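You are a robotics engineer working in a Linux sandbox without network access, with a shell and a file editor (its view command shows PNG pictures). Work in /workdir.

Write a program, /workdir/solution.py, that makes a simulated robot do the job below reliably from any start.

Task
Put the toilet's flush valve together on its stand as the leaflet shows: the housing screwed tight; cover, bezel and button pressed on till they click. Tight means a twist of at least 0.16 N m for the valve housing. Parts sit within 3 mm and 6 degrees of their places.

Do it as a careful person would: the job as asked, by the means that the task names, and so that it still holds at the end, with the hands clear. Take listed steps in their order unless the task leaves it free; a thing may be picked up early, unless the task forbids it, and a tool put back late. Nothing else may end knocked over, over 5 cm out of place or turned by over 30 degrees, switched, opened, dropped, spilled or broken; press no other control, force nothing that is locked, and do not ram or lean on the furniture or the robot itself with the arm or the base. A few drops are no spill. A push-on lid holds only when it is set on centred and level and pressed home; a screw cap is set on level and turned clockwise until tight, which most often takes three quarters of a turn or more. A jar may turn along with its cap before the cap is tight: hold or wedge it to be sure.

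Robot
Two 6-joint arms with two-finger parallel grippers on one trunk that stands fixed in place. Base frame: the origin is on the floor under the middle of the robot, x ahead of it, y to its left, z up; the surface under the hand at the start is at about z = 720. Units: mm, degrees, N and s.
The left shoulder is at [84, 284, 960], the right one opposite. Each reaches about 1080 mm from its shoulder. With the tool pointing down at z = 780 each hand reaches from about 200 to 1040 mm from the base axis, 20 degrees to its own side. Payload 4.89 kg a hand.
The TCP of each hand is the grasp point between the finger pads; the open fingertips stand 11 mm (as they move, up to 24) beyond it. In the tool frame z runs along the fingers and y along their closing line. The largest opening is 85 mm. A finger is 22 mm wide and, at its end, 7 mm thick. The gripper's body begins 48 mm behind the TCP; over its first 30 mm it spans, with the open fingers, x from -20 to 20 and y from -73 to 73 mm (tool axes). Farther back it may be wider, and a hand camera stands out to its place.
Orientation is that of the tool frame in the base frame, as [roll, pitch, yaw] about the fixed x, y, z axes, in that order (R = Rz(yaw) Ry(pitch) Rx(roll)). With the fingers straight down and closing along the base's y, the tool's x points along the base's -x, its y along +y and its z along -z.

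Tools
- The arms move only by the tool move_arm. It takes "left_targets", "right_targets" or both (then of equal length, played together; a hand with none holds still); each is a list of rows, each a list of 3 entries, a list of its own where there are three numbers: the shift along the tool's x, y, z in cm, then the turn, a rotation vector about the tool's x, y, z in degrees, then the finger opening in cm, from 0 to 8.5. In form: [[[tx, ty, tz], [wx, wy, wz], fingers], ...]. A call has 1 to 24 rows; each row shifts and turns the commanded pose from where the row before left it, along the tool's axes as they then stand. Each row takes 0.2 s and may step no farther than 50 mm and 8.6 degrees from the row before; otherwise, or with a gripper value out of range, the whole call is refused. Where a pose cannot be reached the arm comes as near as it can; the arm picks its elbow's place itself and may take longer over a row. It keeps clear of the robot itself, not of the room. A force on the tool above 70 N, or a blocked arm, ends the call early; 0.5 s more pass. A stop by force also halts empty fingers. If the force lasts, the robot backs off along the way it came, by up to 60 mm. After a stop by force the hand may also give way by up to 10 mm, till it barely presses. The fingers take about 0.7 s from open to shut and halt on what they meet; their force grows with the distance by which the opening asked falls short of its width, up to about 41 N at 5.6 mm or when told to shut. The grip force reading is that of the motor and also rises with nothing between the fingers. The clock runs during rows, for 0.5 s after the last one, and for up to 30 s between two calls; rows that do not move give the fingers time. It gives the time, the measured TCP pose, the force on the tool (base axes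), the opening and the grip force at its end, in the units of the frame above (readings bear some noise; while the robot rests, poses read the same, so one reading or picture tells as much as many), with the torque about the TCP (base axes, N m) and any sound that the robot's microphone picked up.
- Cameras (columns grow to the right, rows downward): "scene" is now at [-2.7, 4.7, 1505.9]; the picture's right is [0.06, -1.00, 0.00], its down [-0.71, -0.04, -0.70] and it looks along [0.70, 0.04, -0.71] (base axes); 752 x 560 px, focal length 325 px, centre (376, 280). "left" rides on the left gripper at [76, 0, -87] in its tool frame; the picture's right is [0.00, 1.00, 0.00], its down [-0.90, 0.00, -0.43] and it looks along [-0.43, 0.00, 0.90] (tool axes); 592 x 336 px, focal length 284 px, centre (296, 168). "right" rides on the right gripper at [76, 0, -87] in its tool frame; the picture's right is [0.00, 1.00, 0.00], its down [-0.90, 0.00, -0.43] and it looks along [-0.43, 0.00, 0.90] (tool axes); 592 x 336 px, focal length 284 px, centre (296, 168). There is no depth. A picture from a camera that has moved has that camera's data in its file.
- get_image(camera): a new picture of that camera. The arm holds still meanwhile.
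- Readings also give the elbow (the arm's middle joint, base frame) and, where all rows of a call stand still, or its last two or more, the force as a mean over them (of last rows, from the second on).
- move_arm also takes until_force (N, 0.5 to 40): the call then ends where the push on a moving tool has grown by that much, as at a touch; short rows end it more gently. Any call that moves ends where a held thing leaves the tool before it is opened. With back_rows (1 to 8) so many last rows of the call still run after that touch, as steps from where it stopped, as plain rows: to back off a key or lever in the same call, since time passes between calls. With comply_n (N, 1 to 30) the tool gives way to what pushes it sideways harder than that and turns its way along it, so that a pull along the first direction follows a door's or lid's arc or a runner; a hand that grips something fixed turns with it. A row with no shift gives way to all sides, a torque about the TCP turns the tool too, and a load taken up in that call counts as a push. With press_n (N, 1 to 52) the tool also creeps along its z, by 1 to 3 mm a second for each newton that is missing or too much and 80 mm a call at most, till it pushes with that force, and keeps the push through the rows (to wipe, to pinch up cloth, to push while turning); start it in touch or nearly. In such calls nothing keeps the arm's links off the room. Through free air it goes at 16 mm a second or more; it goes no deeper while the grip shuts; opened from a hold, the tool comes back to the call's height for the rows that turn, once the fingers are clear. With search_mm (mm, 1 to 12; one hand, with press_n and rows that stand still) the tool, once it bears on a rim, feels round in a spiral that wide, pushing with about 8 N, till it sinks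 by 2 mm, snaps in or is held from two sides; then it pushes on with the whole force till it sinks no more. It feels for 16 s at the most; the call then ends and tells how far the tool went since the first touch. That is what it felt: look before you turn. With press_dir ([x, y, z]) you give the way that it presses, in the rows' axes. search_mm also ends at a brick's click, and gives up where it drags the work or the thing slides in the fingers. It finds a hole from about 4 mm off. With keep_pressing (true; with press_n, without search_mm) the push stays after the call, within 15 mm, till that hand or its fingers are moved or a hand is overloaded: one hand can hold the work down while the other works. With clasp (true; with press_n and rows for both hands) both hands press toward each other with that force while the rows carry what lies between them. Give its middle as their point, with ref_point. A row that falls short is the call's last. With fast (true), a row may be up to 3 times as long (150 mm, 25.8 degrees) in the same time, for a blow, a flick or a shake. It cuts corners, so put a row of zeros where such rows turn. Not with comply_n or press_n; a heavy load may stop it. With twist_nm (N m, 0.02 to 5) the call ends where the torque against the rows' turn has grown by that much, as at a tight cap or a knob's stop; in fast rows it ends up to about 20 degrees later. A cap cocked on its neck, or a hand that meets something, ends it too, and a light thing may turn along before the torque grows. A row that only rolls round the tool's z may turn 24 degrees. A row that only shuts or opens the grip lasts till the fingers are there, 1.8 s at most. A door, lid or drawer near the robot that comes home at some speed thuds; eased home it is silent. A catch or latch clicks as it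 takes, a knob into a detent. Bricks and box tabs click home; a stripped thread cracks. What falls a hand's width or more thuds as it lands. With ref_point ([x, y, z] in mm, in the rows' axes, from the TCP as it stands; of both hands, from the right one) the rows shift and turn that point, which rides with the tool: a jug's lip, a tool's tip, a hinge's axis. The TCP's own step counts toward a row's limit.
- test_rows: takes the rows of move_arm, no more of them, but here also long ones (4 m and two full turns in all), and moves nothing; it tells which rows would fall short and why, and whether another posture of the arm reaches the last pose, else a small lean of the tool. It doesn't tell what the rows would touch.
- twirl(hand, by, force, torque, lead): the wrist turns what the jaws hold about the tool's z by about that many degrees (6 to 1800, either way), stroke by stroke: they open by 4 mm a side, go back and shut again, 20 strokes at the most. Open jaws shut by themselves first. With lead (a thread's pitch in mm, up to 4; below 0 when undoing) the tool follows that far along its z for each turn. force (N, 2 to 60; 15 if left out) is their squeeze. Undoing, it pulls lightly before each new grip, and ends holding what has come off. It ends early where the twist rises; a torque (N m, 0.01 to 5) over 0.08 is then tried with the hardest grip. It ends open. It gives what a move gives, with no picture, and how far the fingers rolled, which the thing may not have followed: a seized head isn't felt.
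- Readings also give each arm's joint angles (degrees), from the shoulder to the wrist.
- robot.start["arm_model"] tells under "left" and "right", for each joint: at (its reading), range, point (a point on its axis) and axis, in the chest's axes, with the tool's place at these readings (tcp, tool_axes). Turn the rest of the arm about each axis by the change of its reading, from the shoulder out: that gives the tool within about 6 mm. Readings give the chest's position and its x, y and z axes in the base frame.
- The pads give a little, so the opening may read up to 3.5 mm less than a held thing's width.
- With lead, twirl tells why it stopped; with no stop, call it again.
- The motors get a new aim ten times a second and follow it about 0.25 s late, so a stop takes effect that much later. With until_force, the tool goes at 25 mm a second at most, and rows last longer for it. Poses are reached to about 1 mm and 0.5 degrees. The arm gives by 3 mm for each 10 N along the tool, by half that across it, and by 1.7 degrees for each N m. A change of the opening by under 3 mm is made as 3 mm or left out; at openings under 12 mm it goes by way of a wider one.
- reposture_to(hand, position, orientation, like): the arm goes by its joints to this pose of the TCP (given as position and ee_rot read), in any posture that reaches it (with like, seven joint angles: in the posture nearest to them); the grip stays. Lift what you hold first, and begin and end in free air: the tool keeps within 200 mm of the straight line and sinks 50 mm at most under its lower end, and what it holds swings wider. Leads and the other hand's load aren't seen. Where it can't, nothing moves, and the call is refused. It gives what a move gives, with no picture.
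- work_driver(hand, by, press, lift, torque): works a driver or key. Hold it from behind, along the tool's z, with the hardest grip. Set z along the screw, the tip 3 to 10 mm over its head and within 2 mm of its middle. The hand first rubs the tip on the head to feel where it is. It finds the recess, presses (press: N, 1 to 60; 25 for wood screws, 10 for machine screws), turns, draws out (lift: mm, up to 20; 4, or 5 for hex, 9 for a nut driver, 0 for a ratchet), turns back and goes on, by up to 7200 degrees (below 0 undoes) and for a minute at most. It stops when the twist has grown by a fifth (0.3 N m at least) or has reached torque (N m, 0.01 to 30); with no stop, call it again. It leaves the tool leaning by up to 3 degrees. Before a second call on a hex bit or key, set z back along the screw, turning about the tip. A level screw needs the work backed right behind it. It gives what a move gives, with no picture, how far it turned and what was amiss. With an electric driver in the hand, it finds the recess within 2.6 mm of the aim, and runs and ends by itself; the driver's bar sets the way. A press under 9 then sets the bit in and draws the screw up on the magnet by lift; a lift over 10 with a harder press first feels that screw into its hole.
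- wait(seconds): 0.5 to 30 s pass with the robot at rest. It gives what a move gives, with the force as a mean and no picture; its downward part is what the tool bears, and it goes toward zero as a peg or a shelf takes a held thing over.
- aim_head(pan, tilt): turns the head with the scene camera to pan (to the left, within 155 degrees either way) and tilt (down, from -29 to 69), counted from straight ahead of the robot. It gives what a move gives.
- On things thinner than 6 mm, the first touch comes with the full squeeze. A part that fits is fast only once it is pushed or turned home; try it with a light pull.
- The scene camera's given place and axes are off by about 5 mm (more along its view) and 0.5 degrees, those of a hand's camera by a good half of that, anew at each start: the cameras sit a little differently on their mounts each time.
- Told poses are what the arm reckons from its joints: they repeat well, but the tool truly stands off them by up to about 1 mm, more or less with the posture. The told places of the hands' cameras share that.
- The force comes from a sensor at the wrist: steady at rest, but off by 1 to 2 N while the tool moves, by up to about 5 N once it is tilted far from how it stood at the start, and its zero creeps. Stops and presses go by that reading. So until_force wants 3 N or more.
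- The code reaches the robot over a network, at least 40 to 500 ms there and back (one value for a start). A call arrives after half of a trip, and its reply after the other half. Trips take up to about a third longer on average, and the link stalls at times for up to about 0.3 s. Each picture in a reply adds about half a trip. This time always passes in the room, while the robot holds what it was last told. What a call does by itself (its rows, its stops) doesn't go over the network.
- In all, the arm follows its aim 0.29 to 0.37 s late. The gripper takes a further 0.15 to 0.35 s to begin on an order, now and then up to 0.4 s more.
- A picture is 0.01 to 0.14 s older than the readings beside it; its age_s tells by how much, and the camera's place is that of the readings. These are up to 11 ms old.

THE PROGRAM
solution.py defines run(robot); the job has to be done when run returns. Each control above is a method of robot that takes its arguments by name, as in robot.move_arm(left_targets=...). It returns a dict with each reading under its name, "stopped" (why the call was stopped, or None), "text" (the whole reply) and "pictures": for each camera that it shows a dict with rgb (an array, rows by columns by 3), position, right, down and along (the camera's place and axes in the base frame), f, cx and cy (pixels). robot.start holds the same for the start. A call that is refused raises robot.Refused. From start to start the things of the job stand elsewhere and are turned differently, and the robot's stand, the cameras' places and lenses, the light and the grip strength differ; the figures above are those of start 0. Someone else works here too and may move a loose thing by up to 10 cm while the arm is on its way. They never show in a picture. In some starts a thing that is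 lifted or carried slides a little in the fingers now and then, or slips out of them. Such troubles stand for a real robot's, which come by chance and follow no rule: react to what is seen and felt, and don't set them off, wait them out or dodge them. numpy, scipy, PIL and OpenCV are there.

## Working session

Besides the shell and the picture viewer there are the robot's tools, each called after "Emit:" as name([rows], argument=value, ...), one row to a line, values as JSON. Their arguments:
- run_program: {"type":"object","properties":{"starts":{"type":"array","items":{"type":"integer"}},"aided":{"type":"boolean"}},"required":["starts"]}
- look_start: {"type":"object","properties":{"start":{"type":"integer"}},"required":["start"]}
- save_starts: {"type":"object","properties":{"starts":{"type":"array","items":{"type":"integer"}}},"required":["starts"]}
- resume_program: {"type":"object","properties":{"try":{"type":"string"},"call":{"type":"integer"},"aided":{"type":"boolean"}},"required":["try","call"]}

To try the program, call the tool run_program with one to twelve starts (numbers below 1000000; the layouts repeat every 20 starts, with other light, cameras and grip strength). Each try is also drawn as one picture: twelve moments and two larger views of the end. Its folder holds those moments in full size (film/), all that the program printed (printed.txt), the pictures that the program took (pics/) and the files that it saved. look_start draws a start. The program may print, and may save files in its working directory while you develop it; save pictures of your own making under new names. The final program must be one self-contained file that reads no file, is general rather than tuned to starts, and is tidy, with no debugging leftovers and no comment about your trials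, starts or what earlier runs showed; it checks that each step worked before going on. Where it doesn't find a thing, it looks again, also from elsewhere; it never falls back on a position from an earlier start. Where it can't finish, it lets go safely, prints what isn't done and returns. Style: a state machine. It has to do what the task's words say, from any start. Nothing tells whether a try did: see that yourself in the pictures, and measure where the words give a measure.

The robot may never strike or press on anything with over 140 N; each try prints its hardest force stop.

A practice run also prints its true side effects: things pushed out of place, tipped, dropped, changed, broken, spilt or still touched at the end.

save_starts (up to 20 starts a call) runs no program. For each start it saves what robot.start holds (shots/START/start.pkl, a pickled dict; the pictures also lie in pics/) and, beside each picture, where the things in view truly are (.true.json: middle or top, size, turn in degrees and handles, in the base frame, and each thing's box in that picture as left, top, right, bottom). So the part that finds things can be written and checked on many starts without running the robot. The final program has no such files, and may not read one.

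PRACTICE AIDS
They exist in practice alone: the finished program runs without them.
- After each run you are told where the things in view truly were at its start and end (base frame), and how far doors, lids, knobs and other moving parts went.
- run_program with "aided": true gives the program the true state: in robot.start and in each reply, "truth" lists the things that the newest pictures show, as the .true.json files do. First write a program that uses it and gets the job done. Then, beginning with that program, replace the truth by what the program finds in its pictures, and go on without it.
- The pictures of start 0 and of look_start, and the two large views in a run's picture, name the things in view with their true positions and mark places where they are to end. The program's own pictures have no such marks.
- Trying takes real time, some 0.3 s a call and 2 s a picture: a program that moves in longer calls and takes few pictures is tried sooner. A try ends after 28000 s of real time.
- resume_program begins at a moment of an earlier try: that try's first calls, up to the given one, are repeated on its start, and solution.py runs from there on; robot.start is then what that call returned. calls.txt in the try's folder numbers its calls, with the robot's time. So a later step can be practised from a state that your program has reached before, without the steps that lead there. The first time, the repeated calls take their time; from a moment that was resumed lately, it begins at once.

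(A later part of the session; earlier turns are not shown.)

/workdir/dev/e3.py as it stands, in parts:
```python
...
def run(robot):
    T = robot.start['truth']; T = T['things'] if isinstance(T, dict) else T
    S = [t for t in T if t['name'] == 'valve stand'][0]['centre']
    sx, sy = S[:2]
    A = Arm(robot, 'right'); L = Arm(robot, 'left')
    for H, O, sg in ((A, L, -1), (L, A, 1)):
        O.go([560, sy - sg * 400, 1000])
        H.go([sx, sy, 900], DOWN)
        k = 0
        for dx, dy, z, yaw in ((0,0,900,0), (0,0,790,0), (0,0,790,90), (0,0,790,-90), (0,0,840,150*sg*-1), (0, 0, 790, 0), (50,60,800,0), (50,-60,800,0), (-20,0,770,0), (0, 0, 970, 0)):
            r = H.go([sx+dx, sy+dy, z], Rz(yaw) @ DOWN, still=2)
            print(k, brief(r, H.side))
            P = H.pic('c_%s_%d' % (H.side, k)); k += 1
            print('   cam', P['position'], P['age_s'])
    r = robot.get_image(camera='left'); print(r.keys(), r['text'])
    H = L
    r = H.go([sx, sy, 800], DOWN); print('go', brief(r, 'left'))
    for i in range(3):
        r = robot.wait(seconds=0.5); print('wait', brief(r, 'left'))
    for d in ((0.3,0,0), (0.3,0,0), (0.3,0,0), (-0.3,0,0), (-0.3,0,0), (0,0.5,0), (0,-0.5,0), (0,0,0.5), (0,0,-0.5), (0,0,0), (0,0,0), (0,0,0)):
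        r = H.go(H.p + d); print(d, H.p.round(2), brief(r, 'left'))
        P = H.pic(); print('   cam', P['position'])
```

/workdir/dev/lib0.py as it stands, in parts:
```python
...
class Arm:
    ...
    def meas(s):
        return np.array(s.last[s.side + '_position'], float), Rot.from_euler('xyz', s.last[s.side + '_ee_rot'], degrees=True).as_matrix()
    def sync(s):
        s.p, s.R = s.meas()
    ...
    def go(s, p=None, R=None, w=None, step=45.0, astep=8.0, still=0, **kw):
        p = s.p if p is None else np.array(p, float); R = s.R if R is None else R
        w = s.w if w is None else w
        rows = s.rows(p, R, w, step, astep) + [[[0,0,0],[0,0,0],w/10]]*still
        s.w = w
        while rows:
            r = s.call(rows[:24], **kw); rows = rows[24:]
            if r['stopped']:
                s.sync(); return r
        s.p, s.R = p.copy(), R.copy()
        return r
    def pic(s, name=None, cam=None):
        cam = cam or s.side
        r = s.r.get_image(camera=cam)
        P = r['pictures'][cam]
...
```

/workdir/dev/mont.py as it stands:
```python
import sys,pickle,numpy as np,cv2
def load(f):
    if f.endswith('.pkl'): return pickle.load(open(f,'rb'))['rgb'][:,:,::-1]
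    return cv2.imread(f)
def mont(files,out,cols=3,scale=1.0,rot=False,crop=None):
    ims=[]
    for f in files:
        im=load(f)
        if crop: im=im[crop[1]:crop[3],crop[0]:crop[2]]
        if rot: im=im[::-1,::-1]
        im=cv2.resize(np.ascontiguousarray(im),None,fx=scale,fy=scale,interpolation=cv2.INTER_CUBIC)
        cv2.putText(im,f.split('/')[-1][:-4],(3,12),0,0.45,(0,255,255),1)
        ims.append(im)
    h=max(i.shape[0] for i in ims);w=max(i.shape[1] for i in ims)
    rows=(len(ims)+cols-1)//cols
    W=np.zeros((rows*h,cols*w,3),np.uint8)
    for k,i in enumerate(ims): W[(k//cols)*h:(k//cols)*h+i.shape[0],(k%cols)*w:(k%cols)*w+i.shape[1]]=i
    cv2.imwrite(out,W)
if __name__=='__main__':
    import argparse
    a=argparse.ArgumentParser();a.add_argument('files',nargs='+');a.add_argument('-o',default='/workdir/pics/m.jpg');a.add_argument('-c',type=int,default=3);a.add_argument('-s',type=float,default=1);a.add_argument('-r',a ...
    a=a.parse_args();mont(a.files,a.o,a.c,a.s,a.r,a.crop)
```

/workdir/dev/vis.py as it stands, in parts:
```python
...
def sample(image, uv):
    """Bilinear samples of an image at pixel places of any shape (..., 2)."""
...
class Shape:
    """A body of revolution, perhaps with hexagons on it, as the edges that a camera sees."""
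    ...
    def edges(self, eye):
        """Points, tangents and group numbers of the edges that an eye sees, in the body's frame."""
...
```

```bash
cd /workdir/runs/005_start0; cut -c1-190 printed.txt | head -44
```

```text
0 position=[684.3, 119.9, 900.2] ee_rot=[180.0, 0.0, 180.0] ft_force=[0.2, -0.2, 0.3] ft_torque=[0.02, 0.02, 0.01] width=85.1 grip_force=0.0 stop=None
   cam [608.5 119.5 986.4] 0.038
1 position=[684.9, 120.0, 790.2] ee_rot=[180.0, 0.0, 180.0] ft_force=[0.5, -0.2, 0.6] ft_torque=[0.05, 0.07, 0.01] width=85.1 grip_force=0.1 stop=None
   cam [608.7 119.4 876.3] 0.04
2 position=[684.8, 120.0, 790.4] ee_rot=[179.8, 0.0, -90.0] ft_force=[0.0, -0.3, 0.3] ft_torque=[0.04, -0.02, 0.01] width=85.1 grip_force=0.2 stop=None
   cam [685.4  43.  876.5] 0.051
3 position=[685.0, 119.8, 789.9] ee_rot=[-180.0, 0.2, 90.0] ft_force=[0.3, -0.7, -0.1] ft_torque=[0.11, 0.03, 0.0] width=85.1 grip_force=0.1 stop=None
   cam [685.3 195.9 876.1] 0.03
4 position=[685.0, 119.4, 812.7] ee_rot=[-179.7, -0.2, 36.2] ft_force=[0.5, 0.0, 0.2] ft_torque=[0.01, 0.07, -0.01] width=85.1 grip_force=0.0 stop=None
   cam [747.  163.3 899.4] 0.031
5 position=[686.1, 118.4, 812.5] ee_rot=[-179.7, -0.2, 36.2] ft_force=[0.2, -0.3, -0.1] ft_torque=[0.05, 0.04, 0.0] width=85.1 grip_force=0.1 stop=None
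   cam [748.  162.6 899.2] 0.025
6 position=[680.3, 40.6, 822.0] ee_rot=[-179.7, -0.2, 36.2] ft_force=[0.7, 0.3, -0.1] ft_torque=[-0.05, 0.12, 0.0] width=85.1 grip_force=0.1 stop=None
   cam [742.1  84.8 908.5] 0.027
7 position=[634.6, 104.4, 822.0] ee_rot=[-179.6, -0.1, 36.7] ft_force=[0.3, -0.5, 0.2] ft_torque=[0.08, 0.04, 0.0] width=85.1 grip_force=0.1 stop=None
   cam [696.2 148.8 908.6] 0.043
8 position=[725.8, 98.1, 791.4] ee_rot=[-179.6, -0.1, 36.7] ft_force=[-0.2, 0.0, 0.2] ft_torque=[0.0, -0.02, 0.01] width=85.1 grip_force=0.1 stop=None
   cam [787.4 142.2 877.6] 0.025
9 position=[711.7, 84.5, 992.1] ee_rot=[-179.6, -0.2, 36.7] ft_force=[0.4, 0.0, 0.2] ft_torque=[0.01, 0.07, 0.0] width=85.1 grip_force=0.2 stop=None
   cam [ 773.6  129.  1078.5] 0.039
0 position=[652.3, 233.3, 926.2] ee_rot=[-173.5, 2.3, 179.9] ft_force=[-11.8, 45.5, -0.8] ft_torque=[-4.25, -1.16, -0.29] width=85.1 grip_force=0.1 stop=None
   cam [ 572.2  243.5 1009. ] 0.049
1 position=[651.6, 228.2, 909.1] ee_rot=[-174.4, 2.6, 179.1] ft_force=[-14.4, 28.3, 5.9] ft_torque=[-3.47, -1.37, -0.64] width=85.1 grip_force=0.3 stop=None
   cam [570.9 238.1 991.7] 0.023
2 position=[618.7, 210.8, 904.5] ee_rot=[-174.9, 7.0, -124.4] ft_force=[-1.0, -0.7, 0.2] ft_torque=[0.04, -0.12, 0.01] width=85.1 grip_force=0.0 stop=stopped in row 10 (left hand): the force
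   cam [566.6 144.8 980. ] 0.023
3 position=[628.5, 196.2, 882.9] ee_rot=[-177.0, 3.9, -149.0] ft_force=[-3.6, 0.8, 0.8] ft_torque=[-0.12, -0.52, 0.06] width=85.1 grip_force=0.1 stop=None
   cam [555.2 158.  963.9] 0.038
4 position=[621.9, 200.9, 920.3] ee_rot=[-178.9, 3.8, 152.2] ft_force=[-5.3, 16.0, -23.9] ft_torque=[-1.71, 0.42, 0.65] width=85.1 grip_force=0.2 stop=None
   cam [ 549.5  240.7 1002. ] 0.018
5 position=[632.7, 181.1, 891.3] ee_rot=[-172.7, 1.4, -66.5] ft_force=[12.9, -48.5, 11.7] ft_torque=[3.43, -0.65, -3.83] width=85.1 grip_force=0.3 stop=None
   cam [653.5 104.8 975.5] 0.045
6 position=[614.1, 188.5, 892.0] ee_rot=[-176.0, 4.9, -69.6] ft_force=[-8.3, 3.1, -0.7] ft_torque=[-0.62, -1.55, -0.25] width=85.1 grip_force=0.1 stop=stopped in row 3 (left hand): the force
   cam [634.1 111.  976.7] 0.038
7 position=[614.6, 187.6, 892.9] ee_rot=[-174.4, 2.7, -67.2] ft_force=[0.7, -0.6, -0.1] ft_torque=[-0.04, -0.01, -0.13] width=85.1 grip_force=0.0 stop=None
   cam [637.4 110.4 975.6] 0.022
8 position=[588.5, 102.1, 854.7] ee_rot=[-174.3, 2.7, -67.0] ft_force=[-0.2, 0.9, 0.6] ft_torque=[-0.15, -0.02, -0.01] width=85.1 grip_force=0.0 stop=None
   cam [611.7  25.  937.3] 0.037
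9 position=[585.6, 102.7, 884.6] ee_rot=[-174.3, 2.6, -67.0] ft_force=[-0.2, 0.1, -0.1] ft_torque=[-0.02, -0.04, -0.01] width=85.1 grip_force=0.0 stop=None
   cam [608.7  25.5 966.9] 0.021
dict_keys(['stopped', 'text', 'taken', 'truth', 'pictures']) taken
go position=[600.2, 116.1, 737.3] ee_rot=[-172.1, 1.6, -66.6] ft_force=[-8.1, 7.5, 50.3] ft_torque=[-0.12, -0.99, 0.17] width=86.7 grip_force=2.6 stop=None
wait position=[600.1, 116.1, 737.2] ee_rot=[-172.1, 1.3, -66.6] ft_force=[-8.9, 7.6, 50.9] ft_torque=[-0.19, -0.92, 0.15] width=86.7 grip_force=3.1 stop=None
wait position=[600.1, 116.1, 737.2] ee_rot=[-172.1, 1.3, -66.6] ft_force=[-8.9, 7.4, 50.8] ft_torque=[-0.15, -0.93, 0.13] width=86.7 grip_force=2.6 stop=None
```

```bash
cd /workdir; python3 - <<'EOF'
s=open('dev/lib0.py').read()
s=s.replace("""        w = s.w if w is None else w
        rows =""","""        w = s.w if w is None else w
        if not kw.pop('rel', False): s.sync()
        rows =""")
s=s.replace("""        s.p, s.R = p.copy(), R.copy()
        return r""","""        s.p, s.R = p.copy(), R.copy()
        pm, Rm = s.meas()
        if not kw and (np.linalg.norm(pm - p) > 8 or np.linalg.norm(Rot.from_matrix(Rm.T @ R).as_rotvec(degrees=True)) > 4):
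            print(r['text']); raise RuntimeError('fell short')
        return r""")
open('dev/lib0.py','w').write(s)
s=open('dev/e3.py').read()
s=s.replace("(0,0,840,150*sg*-1)","(0,0,840,-45)").replace("O.go([560, sy - sg * 400, 1000])","O.go([560, sy - sg * 450, 1000])")
s=s.replace("r = H.go(H.p + d);","r = H.go(H.p + d, rel=True);")
open('dev/e3.py','w').write(s)
EOF
cat dev/lib0.py dev/e3.py > solution.py
```

```text
(no output)
```

Emit:
run_program(starts=[0], aided=true)

```text
start 0: the program crashed; ended at 16 s after 10 calls; force stops 0; side effects: none; picture: runs/006_start0/film.png
truly, at the start (base frame, mm): valve stand middle [685.0, 120.0, 732.0], turned -90.0 degrees; valve seat middle [775.0, 290.0, 752.0], turned -90.0 degrees; rubber seal middle [670.0, 290.0, 739.0], turned -90.0 degrees; valve piston middle [787.0, -40.0, 787.0], turned -90.0 degrees; valve float middle [775.0, 390.0, 744.0], turned -90.0 degrees; spacer ring middle [670.0, 390.0, 735.0], turned -90.0 degrees; valve housing middle [789.0, -164.0, 758.0], turned -90.0 degrees; valve cover middle [661.0, -164.0, 744.0], turned -90.0 degrees; button bezel middle [661.0, -36.0, 742.0], turned -90.0 degrees; flush button middle [725.0, -96.0, 738.0], turned -90.0 degrees; seal board middle [725.0, 340.0, 728.0], turned -90.0 degrees; housing board middle [725.0, -100.0, 734.0], turned -90.0 degrees
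truly, at the end (base frame, mm): valve stand middle [685.0, 120.0, 732.0], turned -90.0 degrees; valve seat middle [775.0, 290.0, 752.0], turned -90.0 degrees; rubber seal middle [670.0, 290.0, 739.0], turned -90.0 degrees; valve piston middle [787.0, -40.0, 787.0], turned -90.0 degrees; valve float middle [775.0, 390.0, 744.0], turned -90.0 degrees; spacer ring middle [670.0, 390.0, 735.0], turned -90.0 degrees; valve cover middle [661.0, -164.0, 744.0], turned -90.0 degrees; button bezel middle [661.0, -36.0, 742.0], turned -90.0 degrees; flush button middle [725.0, -96.0, 738.0], turned -90.0 degrees; seal board middle [725.0, 340.0, 728.0], turned -90.0 degrees; housing board middle [725.0, -100.0, 734.0], turned -90.0 degrees; flush valve leaflet middle [998.0, 147.0, 853.0], turned -91.0 degrees
0 position=[684.9, 120.2, 900.0] ee_rot=[180.0, 0.0, 180.0] ft_force=[0.4, -0.1, 0.5] ft_torque=[0.01, 0.05, 0.0] width=85.1 grip_force=0.0 stop=None
   cam [608.8 119.7 986.3] 0.024
1 position=[685.2, 119.4, 790.1] ee_rot=[180.0, 0.0, 180.0] ft_force=[0.6, -0.3, 0.7] ft_torque=[0.06, 0.1, 0.01] width=85.1 grip_force=0.0 stop=None
   cam [609.1 118.8 876.6] 0.05
2 position=[685.4, 120.2, 790.2] ee_rot=[179.9, 0.1, -89.9] ft_force=[0.1, -0.7, -0.2] ft_torque=[0.11, 0.01, 0.0] width=85.1 grip_force=0.2 stop=None
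   cam [685.8  43.  876.2] 0.027
time_s: 15.5
left_position: [559.8, 569.6, 1000.0]
left_ee_rot: [-180.0, 0.0, 180.0]
left_ft_force: [-0.1, -0.2, 0.4]
left_mean force: [-0.12, 0.0, -0.11]
left_ft_torque: [0.03, -0.01, 0.01]
left_width: 85.1
left_grip_force: 0.0
left_joint angles: [-31.6, 5.2, 0.0, 105.9, 111.1, 90.0, -31.6]
left_elbow: [96.0, 434.0, 1383.0]
right_position: [685.1, 120.5, 790.0]
right_ee_rot: [-180.0, 0.0, 26.8]
right_ft_force: [0.0, -0.4, 0.3]
right_mean force: [0.12, -0.2, 0.17]
right_ft_torque: [0.06, 0.0, 0.0]
right_width: 85.1
right_grip_force: 0.1
right_joint angles: [31.5, 57.1, 0.0, 56.8, 113.9, 90.0, -175.3]
right_elbow: [361.0, -227.1, 1190.9]
right joints allow a turn about the tool's z of: [350.0, 0.0]
chest position: [0.1, -0.2, 960.0]
chest axes: [[1.0, 0.0, 0.0], [0.0, 1.0, 0.0], [0.0, 0.0, 1.0]]
head pan, tilt: [3.2, 45.5]
Traceback (most recent call last):
  File "solution.py", line 66, in run
    r = H.go([sx+dx, sy+dy, z], Rz(yaw) @ DOWN, still=2)
  File "solution.py", line 44, in go
    print(r['text']); raise RuntimeError('fell short')
                      ^^^^^^^^^^^^^^^^^^^^^^^^^^^^^^^^
RuntimeError: fell short
```

```bash
cd /workdir/runs/006_start0; cut -c1-100 printed.txt | head -40
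```

```text
0 position=[684.9, 120.2, 900.0] ee_rot=[180.0, 0.0, 180.0] ft_force=[0.4, -0.1, 0.5] ft_torque=[0.0
   cam [608.8 119.7 986.3] 0.024
1 position=[685.2, 119.4, 790.1] ee_rot=[180.0, 0.0, 180.0] ft_force=[0.6, -0.3, 0.7] ft_torque=[0.0
   cam [609.1 118.8 876.6] 0.05
2 position=[685.4, 120.2, 790.2] ee_rot=[179.9, 0.1, -89.9] ft_force=[0.1, -0.7, -0.2] ft_torque=[0.
   cam [685.8  43.  876.2] 0.027
time_s: 15.5
left_position: [559.8, 569.6, 1000.0]
left_ee_rot: [-180.0, 0.0, 180.0]
left_ft_force: [-0.1, -0.2, 0.4]
left_mean force: [-0.12, 0.0, -0.11]
left_ft_torque: [0.03, -0.01, 0.01]
left_width: 85.1
left_grip_force: 0.0
left_joint angles: [-31.6, 5.2, 0.0, 105.9, 111.1, 90.0, -31.6]
left_elbow: [96.0, 434.0, 1383.0]
right_position: [685.1, 120.5, 790.0]
right_ee_rot: [-180.0, 0.0, 26.8]
right_ft_force: [0.0, -0.4, 0.3]
right_mean force: [0.12, -0.2, 0.17]
right_ft_torque: [0.06, 0.0, 0.0]
right_width: 85.1
right_grip_force: 0.1
right_joint angles: [31.5, 57.1, 0.0, 56.8, 113.9, 90.0, -175.3]
right_elbow: [361.0, -227.1, 1190.9]
right joints allow a turn about the tool's z of: [350.0, 0.0]
chest position: [0.1, -0.2, 960.0]
chest axes: [[1.0, 0.0, 0.0], [0.0, 1.0, 0.0], [0.0, 0.0, 1.0]]
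head pan, tilt: [3.2, 45.5]
Traceback (most recent call last):
  File "solution.py", line 66, in run
    r = H.go([sx+dx, sy+dy, z], Rz(yaw) @ DOWN, still=2)
  File "solution.py", line 44, in go
    print(r['text']); raise RuntimeError('fell short')
                      ^^^^^^^^^^^^^^^^^^^^^^^^^^^^^^^^
RuntimeError: fell short
```

```bash
cd /workdir; cat > dev/lib1.py <<'EOF'
import math, pickle
import numpy as np
from scipy.spatial.transform import Rotation
np.set_printoptions(precision=2, suppress=True, linewidth=200)
DOWN = np.diag([-1.0, 1.0, -1.0])
def turn(v): return Rotation.from_rotvec(np.asarray(v, float), degrees=True).as_matrix()
def rotvec(R): return Rotation.from_matrix(R).as_rotvec(degrees=True)
def split(R):
    z = -R[:, 2]; ax = np.cross([0, 0, 1.0], z); s = np.linalg.norm(ax)
    lean = ax * (math.degrees(math.atan2(s, z[2])) / s) if s > 1e-9 else np.zeros(3)
    M = turn(lean).T @ R @ DOWN.T
    return math.degrees(math.atan2(M[1, 0], M[0, 0])), lean
def att(yaw, lean=(0, 0, 0)): return turn(lean) @ turn([0, 0, yaw]) @ DOWN
class Hand:
    def __init__(s, robot, side):
        s.r, s.side, s.last, s.w = robot, side, robot.start, 85.0
    def g(s, k): return np.array(s.last[s.side + '_' + k], float)
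    @property
    def p(s): return s.g('position')
    @property
    def R(s): return Rotation.from_euler('xyz', s.g('ee_rot'), degrees=True).as_matrix()
    @property
    def yaw(s): return split(s.R)[0]
    def call(s, rows, **kw):
        s.last = s.r.move_arm(**{s.side + '_targets': rows}, **kw); return s.last
    def go(s, p=None, yaw=None, lean=(0, 0, 0), w=None, step=45.0, astep=8.0, still=0, check=True, **kw):
        p0, R0 = s.p, s.R; y0, l0 = split(R0)
        p = p0 if p is None else np.array(p, float); yaw = y0 if yaw is None else yaw; lean = np.array(lean, float)
        s.w = s.w if w is None else w
        n = max(1, math.ceil(np.linalg.norm(p - p0) / step), math.ceil((abs(yaw - y0) + np.linalg.norm(lean - l0)) / astep))
        rows = []; Rc = R0
        for i in range(1, n + 1):
            Rn = att(y0 + (yaw - y0) * i / n, l0 + (lean - l0) * i / n)
            rows.append([(Rc.T @ (p - p0) / n / 10).tolist(), rotvec(Rc.T @ Rn).tolist(), s.w / 10]); Rc = Rn
        rows += [[[0, 0, 0], [0, 0, 0], s.w / 10]] * still
        while rows:
            r = s.call(rows[:24], **kw); rows = rows[24:]
            if r['stopped']: return r
        if check and not kw and (np.linalg.norm(s.p - p) > 8 or np.linalg.norm(rotvec(s.R.T @ Rc)) > 4):
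            print(r['text']); raise RuntimeError('fell short')
        return r
    def rel(s, d=(0,0,0), n=1, rz=0, w=None, still=0, **kw):
        s.w = s.w if w is None else w
        rows = [[(s.R.T @ np.array(d, float) / n / 10).tolist(), [0, 0, rz / n], s.w / 10]] * n + [[[0, 0, 0], [0, 0, 0], s.w / 10]] * still
        return s.call(rows, **kw)
    def pic(s, name=None):
        r = s.r.get_image(camera=s.side); P = r['pictures'][s.side]
        if name:
            P2 = dict(P); P2.update(tcp=s.p, R=s.R, truth=r.get('truth'), width=float(s.g('width')), side=s.side)
            pickle.dump(P2, open(name + '.pkl', 'wb'))
        return P
    def say(s, tag):
        r = s.last
        extra = {k: v for k, v in r.items() if not any(k.startswith(q) for q in ('left', 'right', 'chest', 'head', 'text', 'truth', 'pictures', 'time', 'arm_model')) and v is not None}
        print('%6.1f' % r['time_s'], tag, 'p', s.p, 'yaw %.1f' % s.yaw, 'lean', split(s.R)[1][:2], 'F', s.g('ft_force'), 'T', s.g('ft_torque'), 'w', s.g('width'), 'gf', s.g('grip_force'), extra)
def things(r):
    T = r['truth']; T = T['things'] if isinstance(T, dict) else T
    return {t['name']: t for t in T}
EOF
cat > dev/e3.py <<'EOF'
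def run(robot):
    sx, sy = things(robot.start)['valve stand']['centre'][:2]
    A = Hand(robot, 'right'); L = Hand(robot, 'left')
    for H, O, sg in ((A, L, -1), (L, A, 1)):
        O.go([560, sy - sg * 450, 1000])
        k = 0
        for dx, dy, z, yaw in ((0,0,900,0), (0,0,790,0), (0,0,790,90), (0,0,790,-90), (0,0,840,-45), (0, 0, 790, 0), (50,60,800,0), (50,-60,800,0), (-20,0,770,0), (0, 0, 970, 0)):
            r = H.go([sx+dx, sy+dy, z], yaw, still=2)
            H.say(k)
            P = H.pic('c_%s_%d' % (H.side, k)); k += 1
            print('   cam', P['position'], P['age_s'])
    H = L
    r = H.go([sx, sy, 800], 0); H.say('go')
    for i in range(3):
        H.last = robot.wait(seconds=0.5); H.say('wait')
    for d in ((0.3,0,0), (0.3,0,0), (0.3,0,0), (-0.3,0,0), (-0.3,0,0), (0,0.5,0), (0,-0.5,0), (0,0,0.5), (0,0,-0.5), (0,0,0), (0,0,0), (0,0,0)):
        r = H.rel(d); P = H.pic(); print(d, H.p, '   cam', P['position'])
EOF
cat dev/lib1.py dev/e3.py > solution.py
```

```text
(no output)
```

Emit:
run_program(starts=[0], aided=true)

```text
start 0: the program ran to its end; ended at 77 s after 72 calls; force stops 0; side effects: none; picture: runs/007_start0/film.png
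truly, at the start (base frame, mm): valve stand middle [685.0, 120.0, 732.0], turned -90.0 degrees; valve seat middle [775.0, 290.0, 752.0], turned -90.0 degrees; rubber seal middle [670.0, 290.0, 739.0], turned -90.0 degrees; valve piston middle [787.0, -40.0, 787.0], turned -90.0 degrees; valve float middle [775.0, 390.0, 744.0], turned -90.0 degrees; spacer ring middle [670.0, 390.0, 735.0], turned -90.0 degrees; valve housing middle [789.0, -164.0, 758.0], turned -90.0 degrees; valve cover middle [661.0, -164.0, 744.0], turned -90.0 degrees; button bezel middle [661.0, -36.0, 742.0], turned -90.0 degrees; flush button middle [725.0, -96.0, 738.0], turned -90.0 degrees; seal board middle [725.0, 340.0, 728.0], turned -90.0 degrees; housing board middle [725.0, -100.0, 734.0], turned -90.0 degrees
truly, at the end (base frame, mm): valve stand middle [685.0, 120.0, 732.0], turned -90.0 degrees; valve seat middle [775.0, 290.0, 752.0], turned -90.0 degrees; rubber seal middle [670.0, 290.0, 739.0], turned -90.0 degrees; valve piston middle [787.0, -40.0, 787.0], turned -90.0 degrees; valve float middle [775.0, 390.0, 744.0], turned -90.0 degrees; spacer ring middle [670.0, 390.0, 735.0], turned -90.0 degrees; valve housing middle [789.0, -164.0, 758.0], turned -90.0 degrees; valve cover middle [661.0, -164.0, 744.0], turned -90.0 degrees; button bezel middle [661.0, -36.0, 742.0], turned -90.0 degrees; flush button middle [725.0, -96.0, 738.0], turned -90.0 degrees; housing board middle [725.0, -100.0, 734.0], turned -90.0 degrees; seal board middle [725.0, 340.0, 728.0], turned -90.0 degrees; flush valve leaflet middle [998.0, 147.0, 853.0], turned -91.0 degrees
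08.3 119.5 984.6] 0.036
  37.0 1 p [685.3 120.4 790.1] yaw -0.0 lean [-0.1 -0.1] F [-0.2 -0.3  0.3] T [ 0.04 -0.03  0.01] w 85.1 gf 0.0 {}
   cam [608.1 120.6 876.7] 0.028
  40.6 2 p [685.6 120.1 790.6] yaw 90.1 lean [-0.1  0.1] F [-0.3  0.  -0.1] T [ 0.   -0.04  0.02] w 85.1 gf 0.0 {}
   cam [685.2  43.8 877.3] 0.048
  47.1 3 p [685.7 120.6 790.5] yaw -90.0 lean [0. 0.] F [0.2 0.  0.5] T [-0.01  0.04  0.  ] w 85.1 gf 0.1 {}
   cam [685.2 196.9 877.1] 0.018
  49.5 4 p [684.9 119.8 839.5] yaw -45.2 lean [-0.   -0.14] F [-0.6 -0.5 -0.3] T [ 0.05 -0.09 -0.01] w 85.1 gf 0.2 {}
   cam [630.3 174.2 926.1] 0.031
  52.0 5 p [685.2 119.5 789.8] yaw 0.2 lean [0.1 0.1] F [0.2 0.4 0.4] T [-0.05  0.03  0.02] w 85.1 gf 0.2 {}
   cam [608.4 119.3 876.9] 0.022
  53.6 6 p [734.3 179.9 800.3] yaw 0.2 lean [0.1 0.1] F [-0.4 -0.5 -0.1] T [ 0.06 -0.06  0.  ] w 85.1 gf 0.1 {}
   cam [657.5 179.7 886.8] 0.048
  55.4 7 p [734.4  60.2 800.1] yaw -0.3 lean [0.1 0.1] F [-0.1  0.4  0.2] T [-0.07 -0.01  0.  ] w 85.1 gf 0.0 {}
   cam [657.5  60.8 886.8] 0.039
  57.2 8 p [665.3 119.8 769.2] yaw 0.1 lean [ 0.  -0.1] F [ 0.  -0.1  0.2] T [0.02 0.   0.  ] w 85.1 gf 0.0 {}
   cam [588.3 119.8 855.5] 0.021
  59.5 9 p [684.8 121.  970.3] yaw 0.1 lean [ 0.  -0.1] F [-0.1  0.1 -0.4] T [-0.03  0.    0.  ] w 85.1 gf 0.1 {}
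   cam [ 607.9  120.8 1056.8] 0.025
  61.3 go p [685.1 118.3 800.3] yaw -0.2 lean [0. 0.] F [-0.2 -0.2  0.5] T [ 0.02 -0.04 -0.01] w 85.1 gf 0.0 {}
  62.4 wait p [685.1 118.3 800.6] yaw -0.4 lean [0. 0.] F [-0.3 -0.4 -0.2] T [ 0.05 -0.05  0.  ] w 85.1 gf 0.1 {}
  63.4 wait p [685.1 118.3 800.5] yaw -0.4 lean [0. 0.] F [-0.2 -0.4  0.1] T [ 0.05 -0.02  0.  ] w 85.1 gf 0.0 {}
  64.5 wait p [685.  118.3 800.5] yaw -0.4 lean [0. 0.] F [-0.2 -0.6  0. ] T [ 0.09 -0.03  0.  ] w 85.1 gf 0.0 {}
(0.3, 0, 0) [685.  118.3 800.5]    cam [608.3 118.9 887. ]
(0.3, 0, 0) [685.1 118.3 800.5]    cam [608.3 118.9 887. ]
(0.3, 0, 0) [686.2 118.5 800.5]    cam [609.  119.1 887. ]
(-0.3, 0, 0) [686.2 118.4 800.5]    cam [609.  119.  887.1]
(-0.3, 0, 0) [685.1 118.3 800.4]    cam [608.2 118.7 886.9]
(0, 0.5, 0) [685.  119.5 800.3]    cam [607.9 120.1 886.9]
(0, -0.5, 0) [685.  119.4 800.3]    cam [607.8 120.  886.9]
(0, 0, 0.5) [685.  119.4 800.3]    cam [607.8 120.  886.9]
(0, 0, -0.5) [685.  119.4 800.3]    cam [607.8 120.  886.9]
(0, 0, 0) [685.  119.4 800.3]    cam [607.8 120.  886.9]
(0, 0, 0) [685.  119.4 800.3]    cam [607.8 120.  886.9]
(0, 0, 0) [685.  119.4 800.3]    cam [607.8 120.  886.9]
```

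```bash
cd /workdir/runs/007_start0; cut -c1-90 printed.txt | head -20
```

```text
   4.2 0 p [684.6 120.2 899.8] yaw -0.0 lean [0. 0.] F [ 0.2 -0.1  0.2] T [0.01 0.03 0.  ]
   cam [608.7 119.5 986.2] 0.05
   6.0 1 p [685.1 120.4 790.2] yaw -0.0 lean [0. 0.] F [ 0.7 -0.3  0.3] T [0.04 0.1  0.02]
   cam [609.1 119.8 876.3] 0.032
   9.6 2 p [685.  120.4 790.4] yaw 89.8 lean [0.  0.2] F [ 0.3 -0.5  0.8] T [0.06 0.04 0.0
   cam [685.2  43.4 876.5] 0.053
  16.2 3 p [685.1 120.2 790.6] yaw -89.6 lean [-0.2 -0. ] F [0.2 0.1 0.2] T [-0.01  0.02  
   cam [684.9 196.  876.7] 0.025
  18.7 4 p [684.9 120.1 839.7] yaw -45.3 lean [ 0.28 -0.  ] F [ 0.6 -0.2 -0.3] T [ 0.04  0
   cam [631.7 173.2 926.4] 0.049
  21.1 5 p [685.2 119.6 789.9] yaw -0.1 lean [ 0.1 -0.1] F [ 0.3 -0.1  0.3] T [0.03 0.05 0
   cam [609.  118.8 876.2] 0.039
  22.7 6 p [734.5 180.4 799.8] yaw -0.1 lean [-0.  -0.1] F [-0.1 -0.3  0.3] T [ 0.03 -0.02
   cam [658.3 179.8 886.1] 0.025
  24.6 7 p [735.5  59.8 800.5] yaw 0.4 lean [-0.3 -0.2] F [-0.3  0.3  0.6] T [-0.04 -0.03 
   cam [659.   59.1 886.4] 0.04
  26.4 8 p [665.4 120.7 770.1] yaw -0.1 lean [0.1 0.3] F [ 0.1 -0.2  0.5] T [0.04 0.03 0.0
   cam [589.9 119.8 857. ] 0.022
  28.6 9 p [684.5 119.4 970.7] yaw -0.1 lean [-0.1 -0.2] F [ 0.4 -0.5  0.3] T [ 0.07  0.06
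   cam [ 608.2  119.1 1056.5] 0.036
```

```bash
cd /workdir/runs/004_start6; python3 /workdir/dev/mont.py h_{seat,seal,piston,housing,float,cover,ring,bezel,button}.pkl -c 3 -s 1.7 -o /workdir/pics/m.jpg --crop 116 90 476 336
```

```text
(no output)
```

View /workdir/pics/m.jpg

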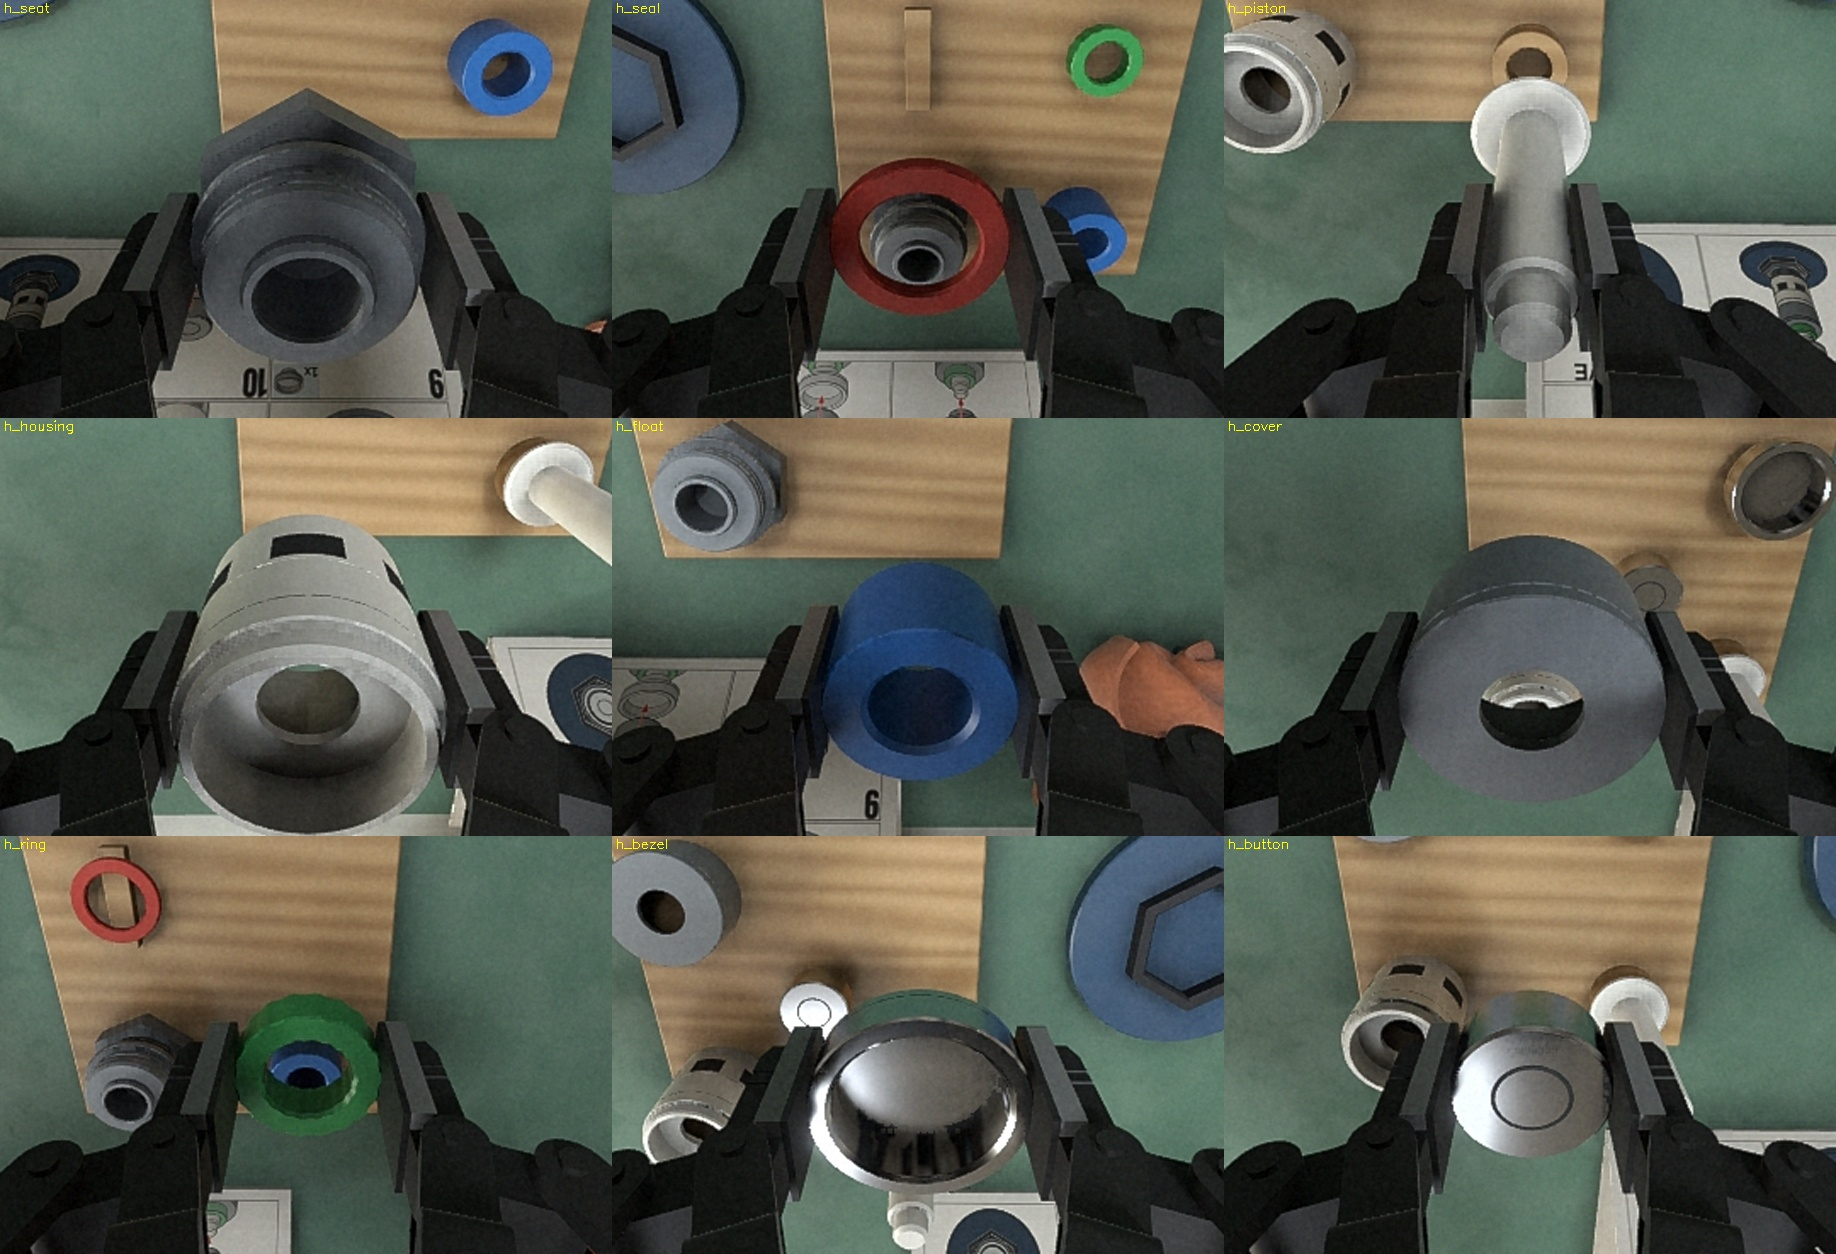

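```bash
cd /workdir; cat >> dev/vis.py <<'EOF'


def tip_reach(opening):
    """How far the fingertips stand beyond the TCP at an opening."""
    return math.sqrt(57.15 ** 2 - (opening / 2 - 5.5) ** 2) - 32.55


class View:
    """A picture of a hand's camera, with its edges and the place of the fingers in it."""

    def __init__(self, picture, tcp, tool, opening, mount=np.zeros(6)):
        self.told_place = np.array(picture["position"], float)
        self.told_axes = np.c_[picture["right"], picture["down"], picture["along"]]
        self.f = picture["f"]
        self.middle = np.array([picture["cx"], picture["cy"]]) - 0.5
        self.tcp, self.tool, self.opening = tcp, tool, opening
        self.remount(mount)
        rgb = picture["rgb"].astype(np.float32)
        self.size = np.array(rgb.shape[1::-1])
        self.colour = cv2.GaussianBlur(rgb, (0, 0), 1.0)
        tone = cv2.GaussianBlur(np.sqrt(rgb * (100.0 / max(np.median(rgb), 20.0)) + 12.0), (0, 0), 0.8)
        self.du = cv2.Sobel(tone, cv2.CV_32F, 1, 0, scale=1 / 8)
        self.dv = cv2.Sobel(tone, cv2.CV_32F, 0, 1, scale=1 / 8)
        uu, vv, uv = (self.du ** 2).sum(2), (self.dv ** 2).sum(2), (self.du * self.dv).sum(2)
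        self.grain = max(float(np.sqrt(np.quantile(uu + vv, 0.3))), 0.02)
        self.lines = np.dstack([uu - vv, 2 * uv]) / (uu + vv + (4.0 * self.grain) ** 2)[..., None]
        self.soft_lines = cv2.GaussianBlur(self.lines, (0, 0), 1.2)

    def remount(self, mount):
        """Corrects the told camera by a shift and a turn in its own axes."""
        self.place = self.told_place + self.told_axes @ mount[:3]
        self.axes = self.told_axes @ turn(mount[3:6])

    def project(self, points):
        q = (points - self.place) @ self.axes
        return self.middle + self.f * q[..., :2] / np.maximum(q[..., 2:], 1.0)

    def normals(self, points, tangents):
        d = self.project(points + 0.3 * tangents) - self.project(points)
        d /= np.linalg.norm(d, axis=-1, keepdims=True) + 1e-9
        return np.stack([-d[..., 1], d[..., 0]], -1)

    def open_to(self, points):
        """Which points lie within the picture and are not behind the fingers."""
        uv = self.project(points)
        free = ((uv > 3) & (uv < self.size - 4)).all(-1)
        eye = (self.place - self.tcp) @ self.tool
        ray = (points - self.tcp) @ self.tool - eye
        ray = np.where(np.abs(ray) < 1e-6, 1e-6, ray)
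        half, tip = self.opening / 2, tip_reach(self.opening)
        boxes = (((-12.5, half - 1.0, tip - 39), (12.5, half + 16, tip + 1.5)),
                 ((-19, half + 1.0, -75), (19, half + 40, tip - 36)))
        for low, high in boxes:
            for flip in ([1, 1, 1], [1, -1, 1]):
                a, b = (np.multiply(low, flip) - eye) / ray, (np.multiply(high, flip) - eye) / ray
                enter, leave = np.minimum(a, b).max(-1), np.maximum(a, b).min(-1)
                free &= ~((enter < leave) & (enter < 1.0))
        return free

    def nearest_edges(self, uv, normals, reach):
        """For each place, the way along its normal to an edge of like direction, and that edge's weight."""
        steps = np.arange(-reach - 0.5, reach + 0.51, 0.5)
        at = uv[:, None] + steps[None, :, None] * normals[:, None]
        du, dv = sample(self.du, at), sample(self.dv, at)
        nu, nv = normals[:, 0, None, None], normals[:, 1, None, None]
        across = np.linalg.norm(du * nu + dv * nv, axis=-1)
        along = np.linalg.norm(du * nv - dv * nu, axis=-1)
        mid, before, after = across[:, 1:-1], across[:, :-2], across[:, 2:]
        peak = (mid >= before) & (mid > after) & (mid > 2.0 * along[:, 1:-1]) & (mid > 2.2 * self.grain)
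        strength = peak * mid / (mid + 6.0 * self.grain)
        best = (strength * np.exp(-(steps[1:-1] / reach) ** 2)).argmax(1)
        i = np.arange(len(uv))
        a, b, c = before[i, best], mid[i, best], after[i, best]
        shift = 0.25 * (a - c) / np.minimum(a - 2 * b + c, -1e-6)
        return steps[1:-1][best] + np.clip(shift, -0.25, 0.25), strength[i, best]


def seen_edges(view, shape, place, R):
    """The edges of a shape, in its own frame, that a view shows when it stands so."""
    points, tangents, group = shape.edges((view.place - place) @ R)
    free = view.open_to(points @ R.T + place)
    return points[free], tangents[free], group[free]


def settle(outlines, start, spread, reaches=(4, 3, 2, 1.5, 1.5)):
    """Fits unknowns so that outlines fall on the pictures' edges.

    outlines(x) gives a list of (view, points, tangents) in the base frame. Gives the unknowns and the
    share of the outline that an edge bears out."""
    x, spread = np.array(start, float), np.array(spread, float)
    share = 0.0
    for reach in reaches:
        targets = []
        for view, points, tangents in outlines(x):
            uv, normals = view.project(points), view.normals(points, tangents)
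            way, weight = view.nearest_edges(uv, normals, reach)
            targets.append((uv + way[:, None] * normals, normals, weight))
        weight = np.concatenate([t[2] for t in targets])

        def misses(y):
            return np.concatenate([((view.project(points) - goal) * normals).sum(1)
                                   for (view, points, _), (goal, normals, _) in zip(outlines(y), targets)])

        miss = misses(x)
        slope = np.stack([(misses(x + 0.01 * e) - miss) / 0.01 for e in np.eye(len(x))], 1)
        step = np.zeros(len(x))
        for _ in range(4):
            w = weight / (1 + ((miss + slope @ step) / (0.3 * reach)) ** 2)
            step = -np.linalg.solve(slope.T @ (slope * w[:, None]) + np.diag(spread ** -2.0),
                                    slope.T @ (w * miss) + (x - start) / spread ** 2)
        x = x + step
        share = float(np.mean((weight > 0) & (np.abs(miss + slope @ step) < 1.0)))
    settle.last = (miss + slope @ step, weight)
    return x, share
EOF
cat > dev/t_cal.py <<'EOF'
import sys,pickle,glob; sys.path.insert(0,'/workdir/dev')
from vis import *
np.set_printoptions(precision=2,suppress=True,linewidth=200)
def V(f,m=np.zeros(6)):
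    P=pickle.load(open(f,'rb')); return View(P,P['tcp'],P['R'],P['width'],m)
STAND=Shape([(0,70,0,12),(33,36,12,24)],[(70,12),(70,0)],hexagons=[(36,24),(29.7,24)])
def draw(view,sets,scale=2):
    im=cv2.resize(view.colour[:,:,::-1].clip(0,255).astype(np.uint8),None,fx=scale,fy=scale,interpolation=cv2.INTER_CUBIC)
    for pts in sets:
        for u,v in (view.project(pts)+.5)*scale: cv2.circle(im,(int(u),int(v)),1,(0,255,255),-1)
    return im
if __name__=='__main__':
  for side in ('right','left'):
    views=[V(f) for f in sorted(glob.glob(f'/workdir/runs/007_start0/c_{side}_*.pkl'))]
    print([round(v.grain,3) for v in views])
    p0=np.array([685,120,720.])
    E=[seen_edges(v,STAND,p0,np.eye(3)) for v in views]
    def outl(x):
        R=turn([0,0,x[2]]);out=[]
        for v,(p,t,g) in zip(views,E):
            v.remount(x[3:9]); v.f=283.9+x[17]
            q=p.copy(); q[:,:2]*=(1+x[9:13][g]/np.array([70,70,36,29.7])[g])[:,None]; q[:,2]+=x[13:17][g]
            out.append((v,q@R.T+p0+[x[0],x[1],0],t@R.T))
        return out
    x,sh=settle(outl,np.zeros(18),[5,5,5,3,3,3,.5,.5,.5,2,2,2,2,2,2,.001,2,.001],(8,6,4,3,2,2,1.5,1.5))
    m,w=settle.last
    print(side,'stand',x[:3],'mount',x[3:9],'dr',x[9:13],'dz',x[13:17],x[17],sh,np.median(np.abs(m[w>0])))
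    for i,(v,p,t) in enumerate(outl(x)):
        y,s2=settle(lambda y:[(v,p+y,t)],np.zeros(3),[5,5,5],(2,1.5,1.5))
        print('  ',i,y,round(s2,2))
    cv2.imwrite('/workdir/pics/m.jpg',np.vstack([draw(v,[p],3) for v,p,t in outl(x)[1:2]]))
EOF
python3 dev/t_cal.py
```

```text
[0.059, 0.046, 0.033, 0.035, 0.036, 0.045, 0.052, 0.048, 0.04, 0.059]
right stand [ 0.14 -0.62  0.  ] mount [-2.32  0.37 -8.16  0.27  0.08  0.12] dr [-1.24 -0.29 -0.04 -0.04] dz [ 2.03  2.31 -0.    1.19] -2.110839584985301e-06 0.9028980052691005 0.2758802157739915
   0 [ 0.04 -0.18 -0.14] 0.87
   1 [ 0.04  0.06 -0.11] 0.94
   2 [-0.06  0.05 -0.04] 0.87
   3 [0.11 0.07 0.09] 0.91
   4 [-0.07 -0.1  -0.09] 0.92
   5 [ 0.06 -0.23  0.04] 0.95
   6 [ 0.04  0.03 -0.01] 0.9
   7 [-0.23 -0.1   0.44] 0.89
   8 [-0.01  0.04 -0.1 ] 0.91
   9 [ 0.4   0.14 -0.94] 0.97
[0.08, 0.065, 0.057, 0.052, 0.057, 0.065, 0.069, 0.073, 0.063, 0.079]
left stand [-0.29  0.15  0.07] mount [-1.36 -0.53  3.42  0.23 -0.02 -0.32] dr [-1.12 -1.34  0.03 -0.79] dz [ 2.04 -1.44  0.   -1.42] -6.693753718495498e-07 0.9313835770528683 0.2099226968471635
   0 [-0.04 -0.08 -0.  ] 0.92
   1 [-0.09 -0.03  0.1 ] 0.97
   2 [-0.11  0.    0.02] 0.88
   3 [-0.05 -0.05 -0.21] 0.93
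   4 [0.02 0.07 0.01] 0.94
   5 [ 0.18 -0.08  0.01] 0.97
   6 [ 0.06 -0.01 -0.03] 0.97
   7 [-0.07  0.05  0.1 ] 0.94
   8 [ 0.03 -0.04 -0.14] 0.92
   9 [ 0.14 -0.06  0.82] 0.95
```

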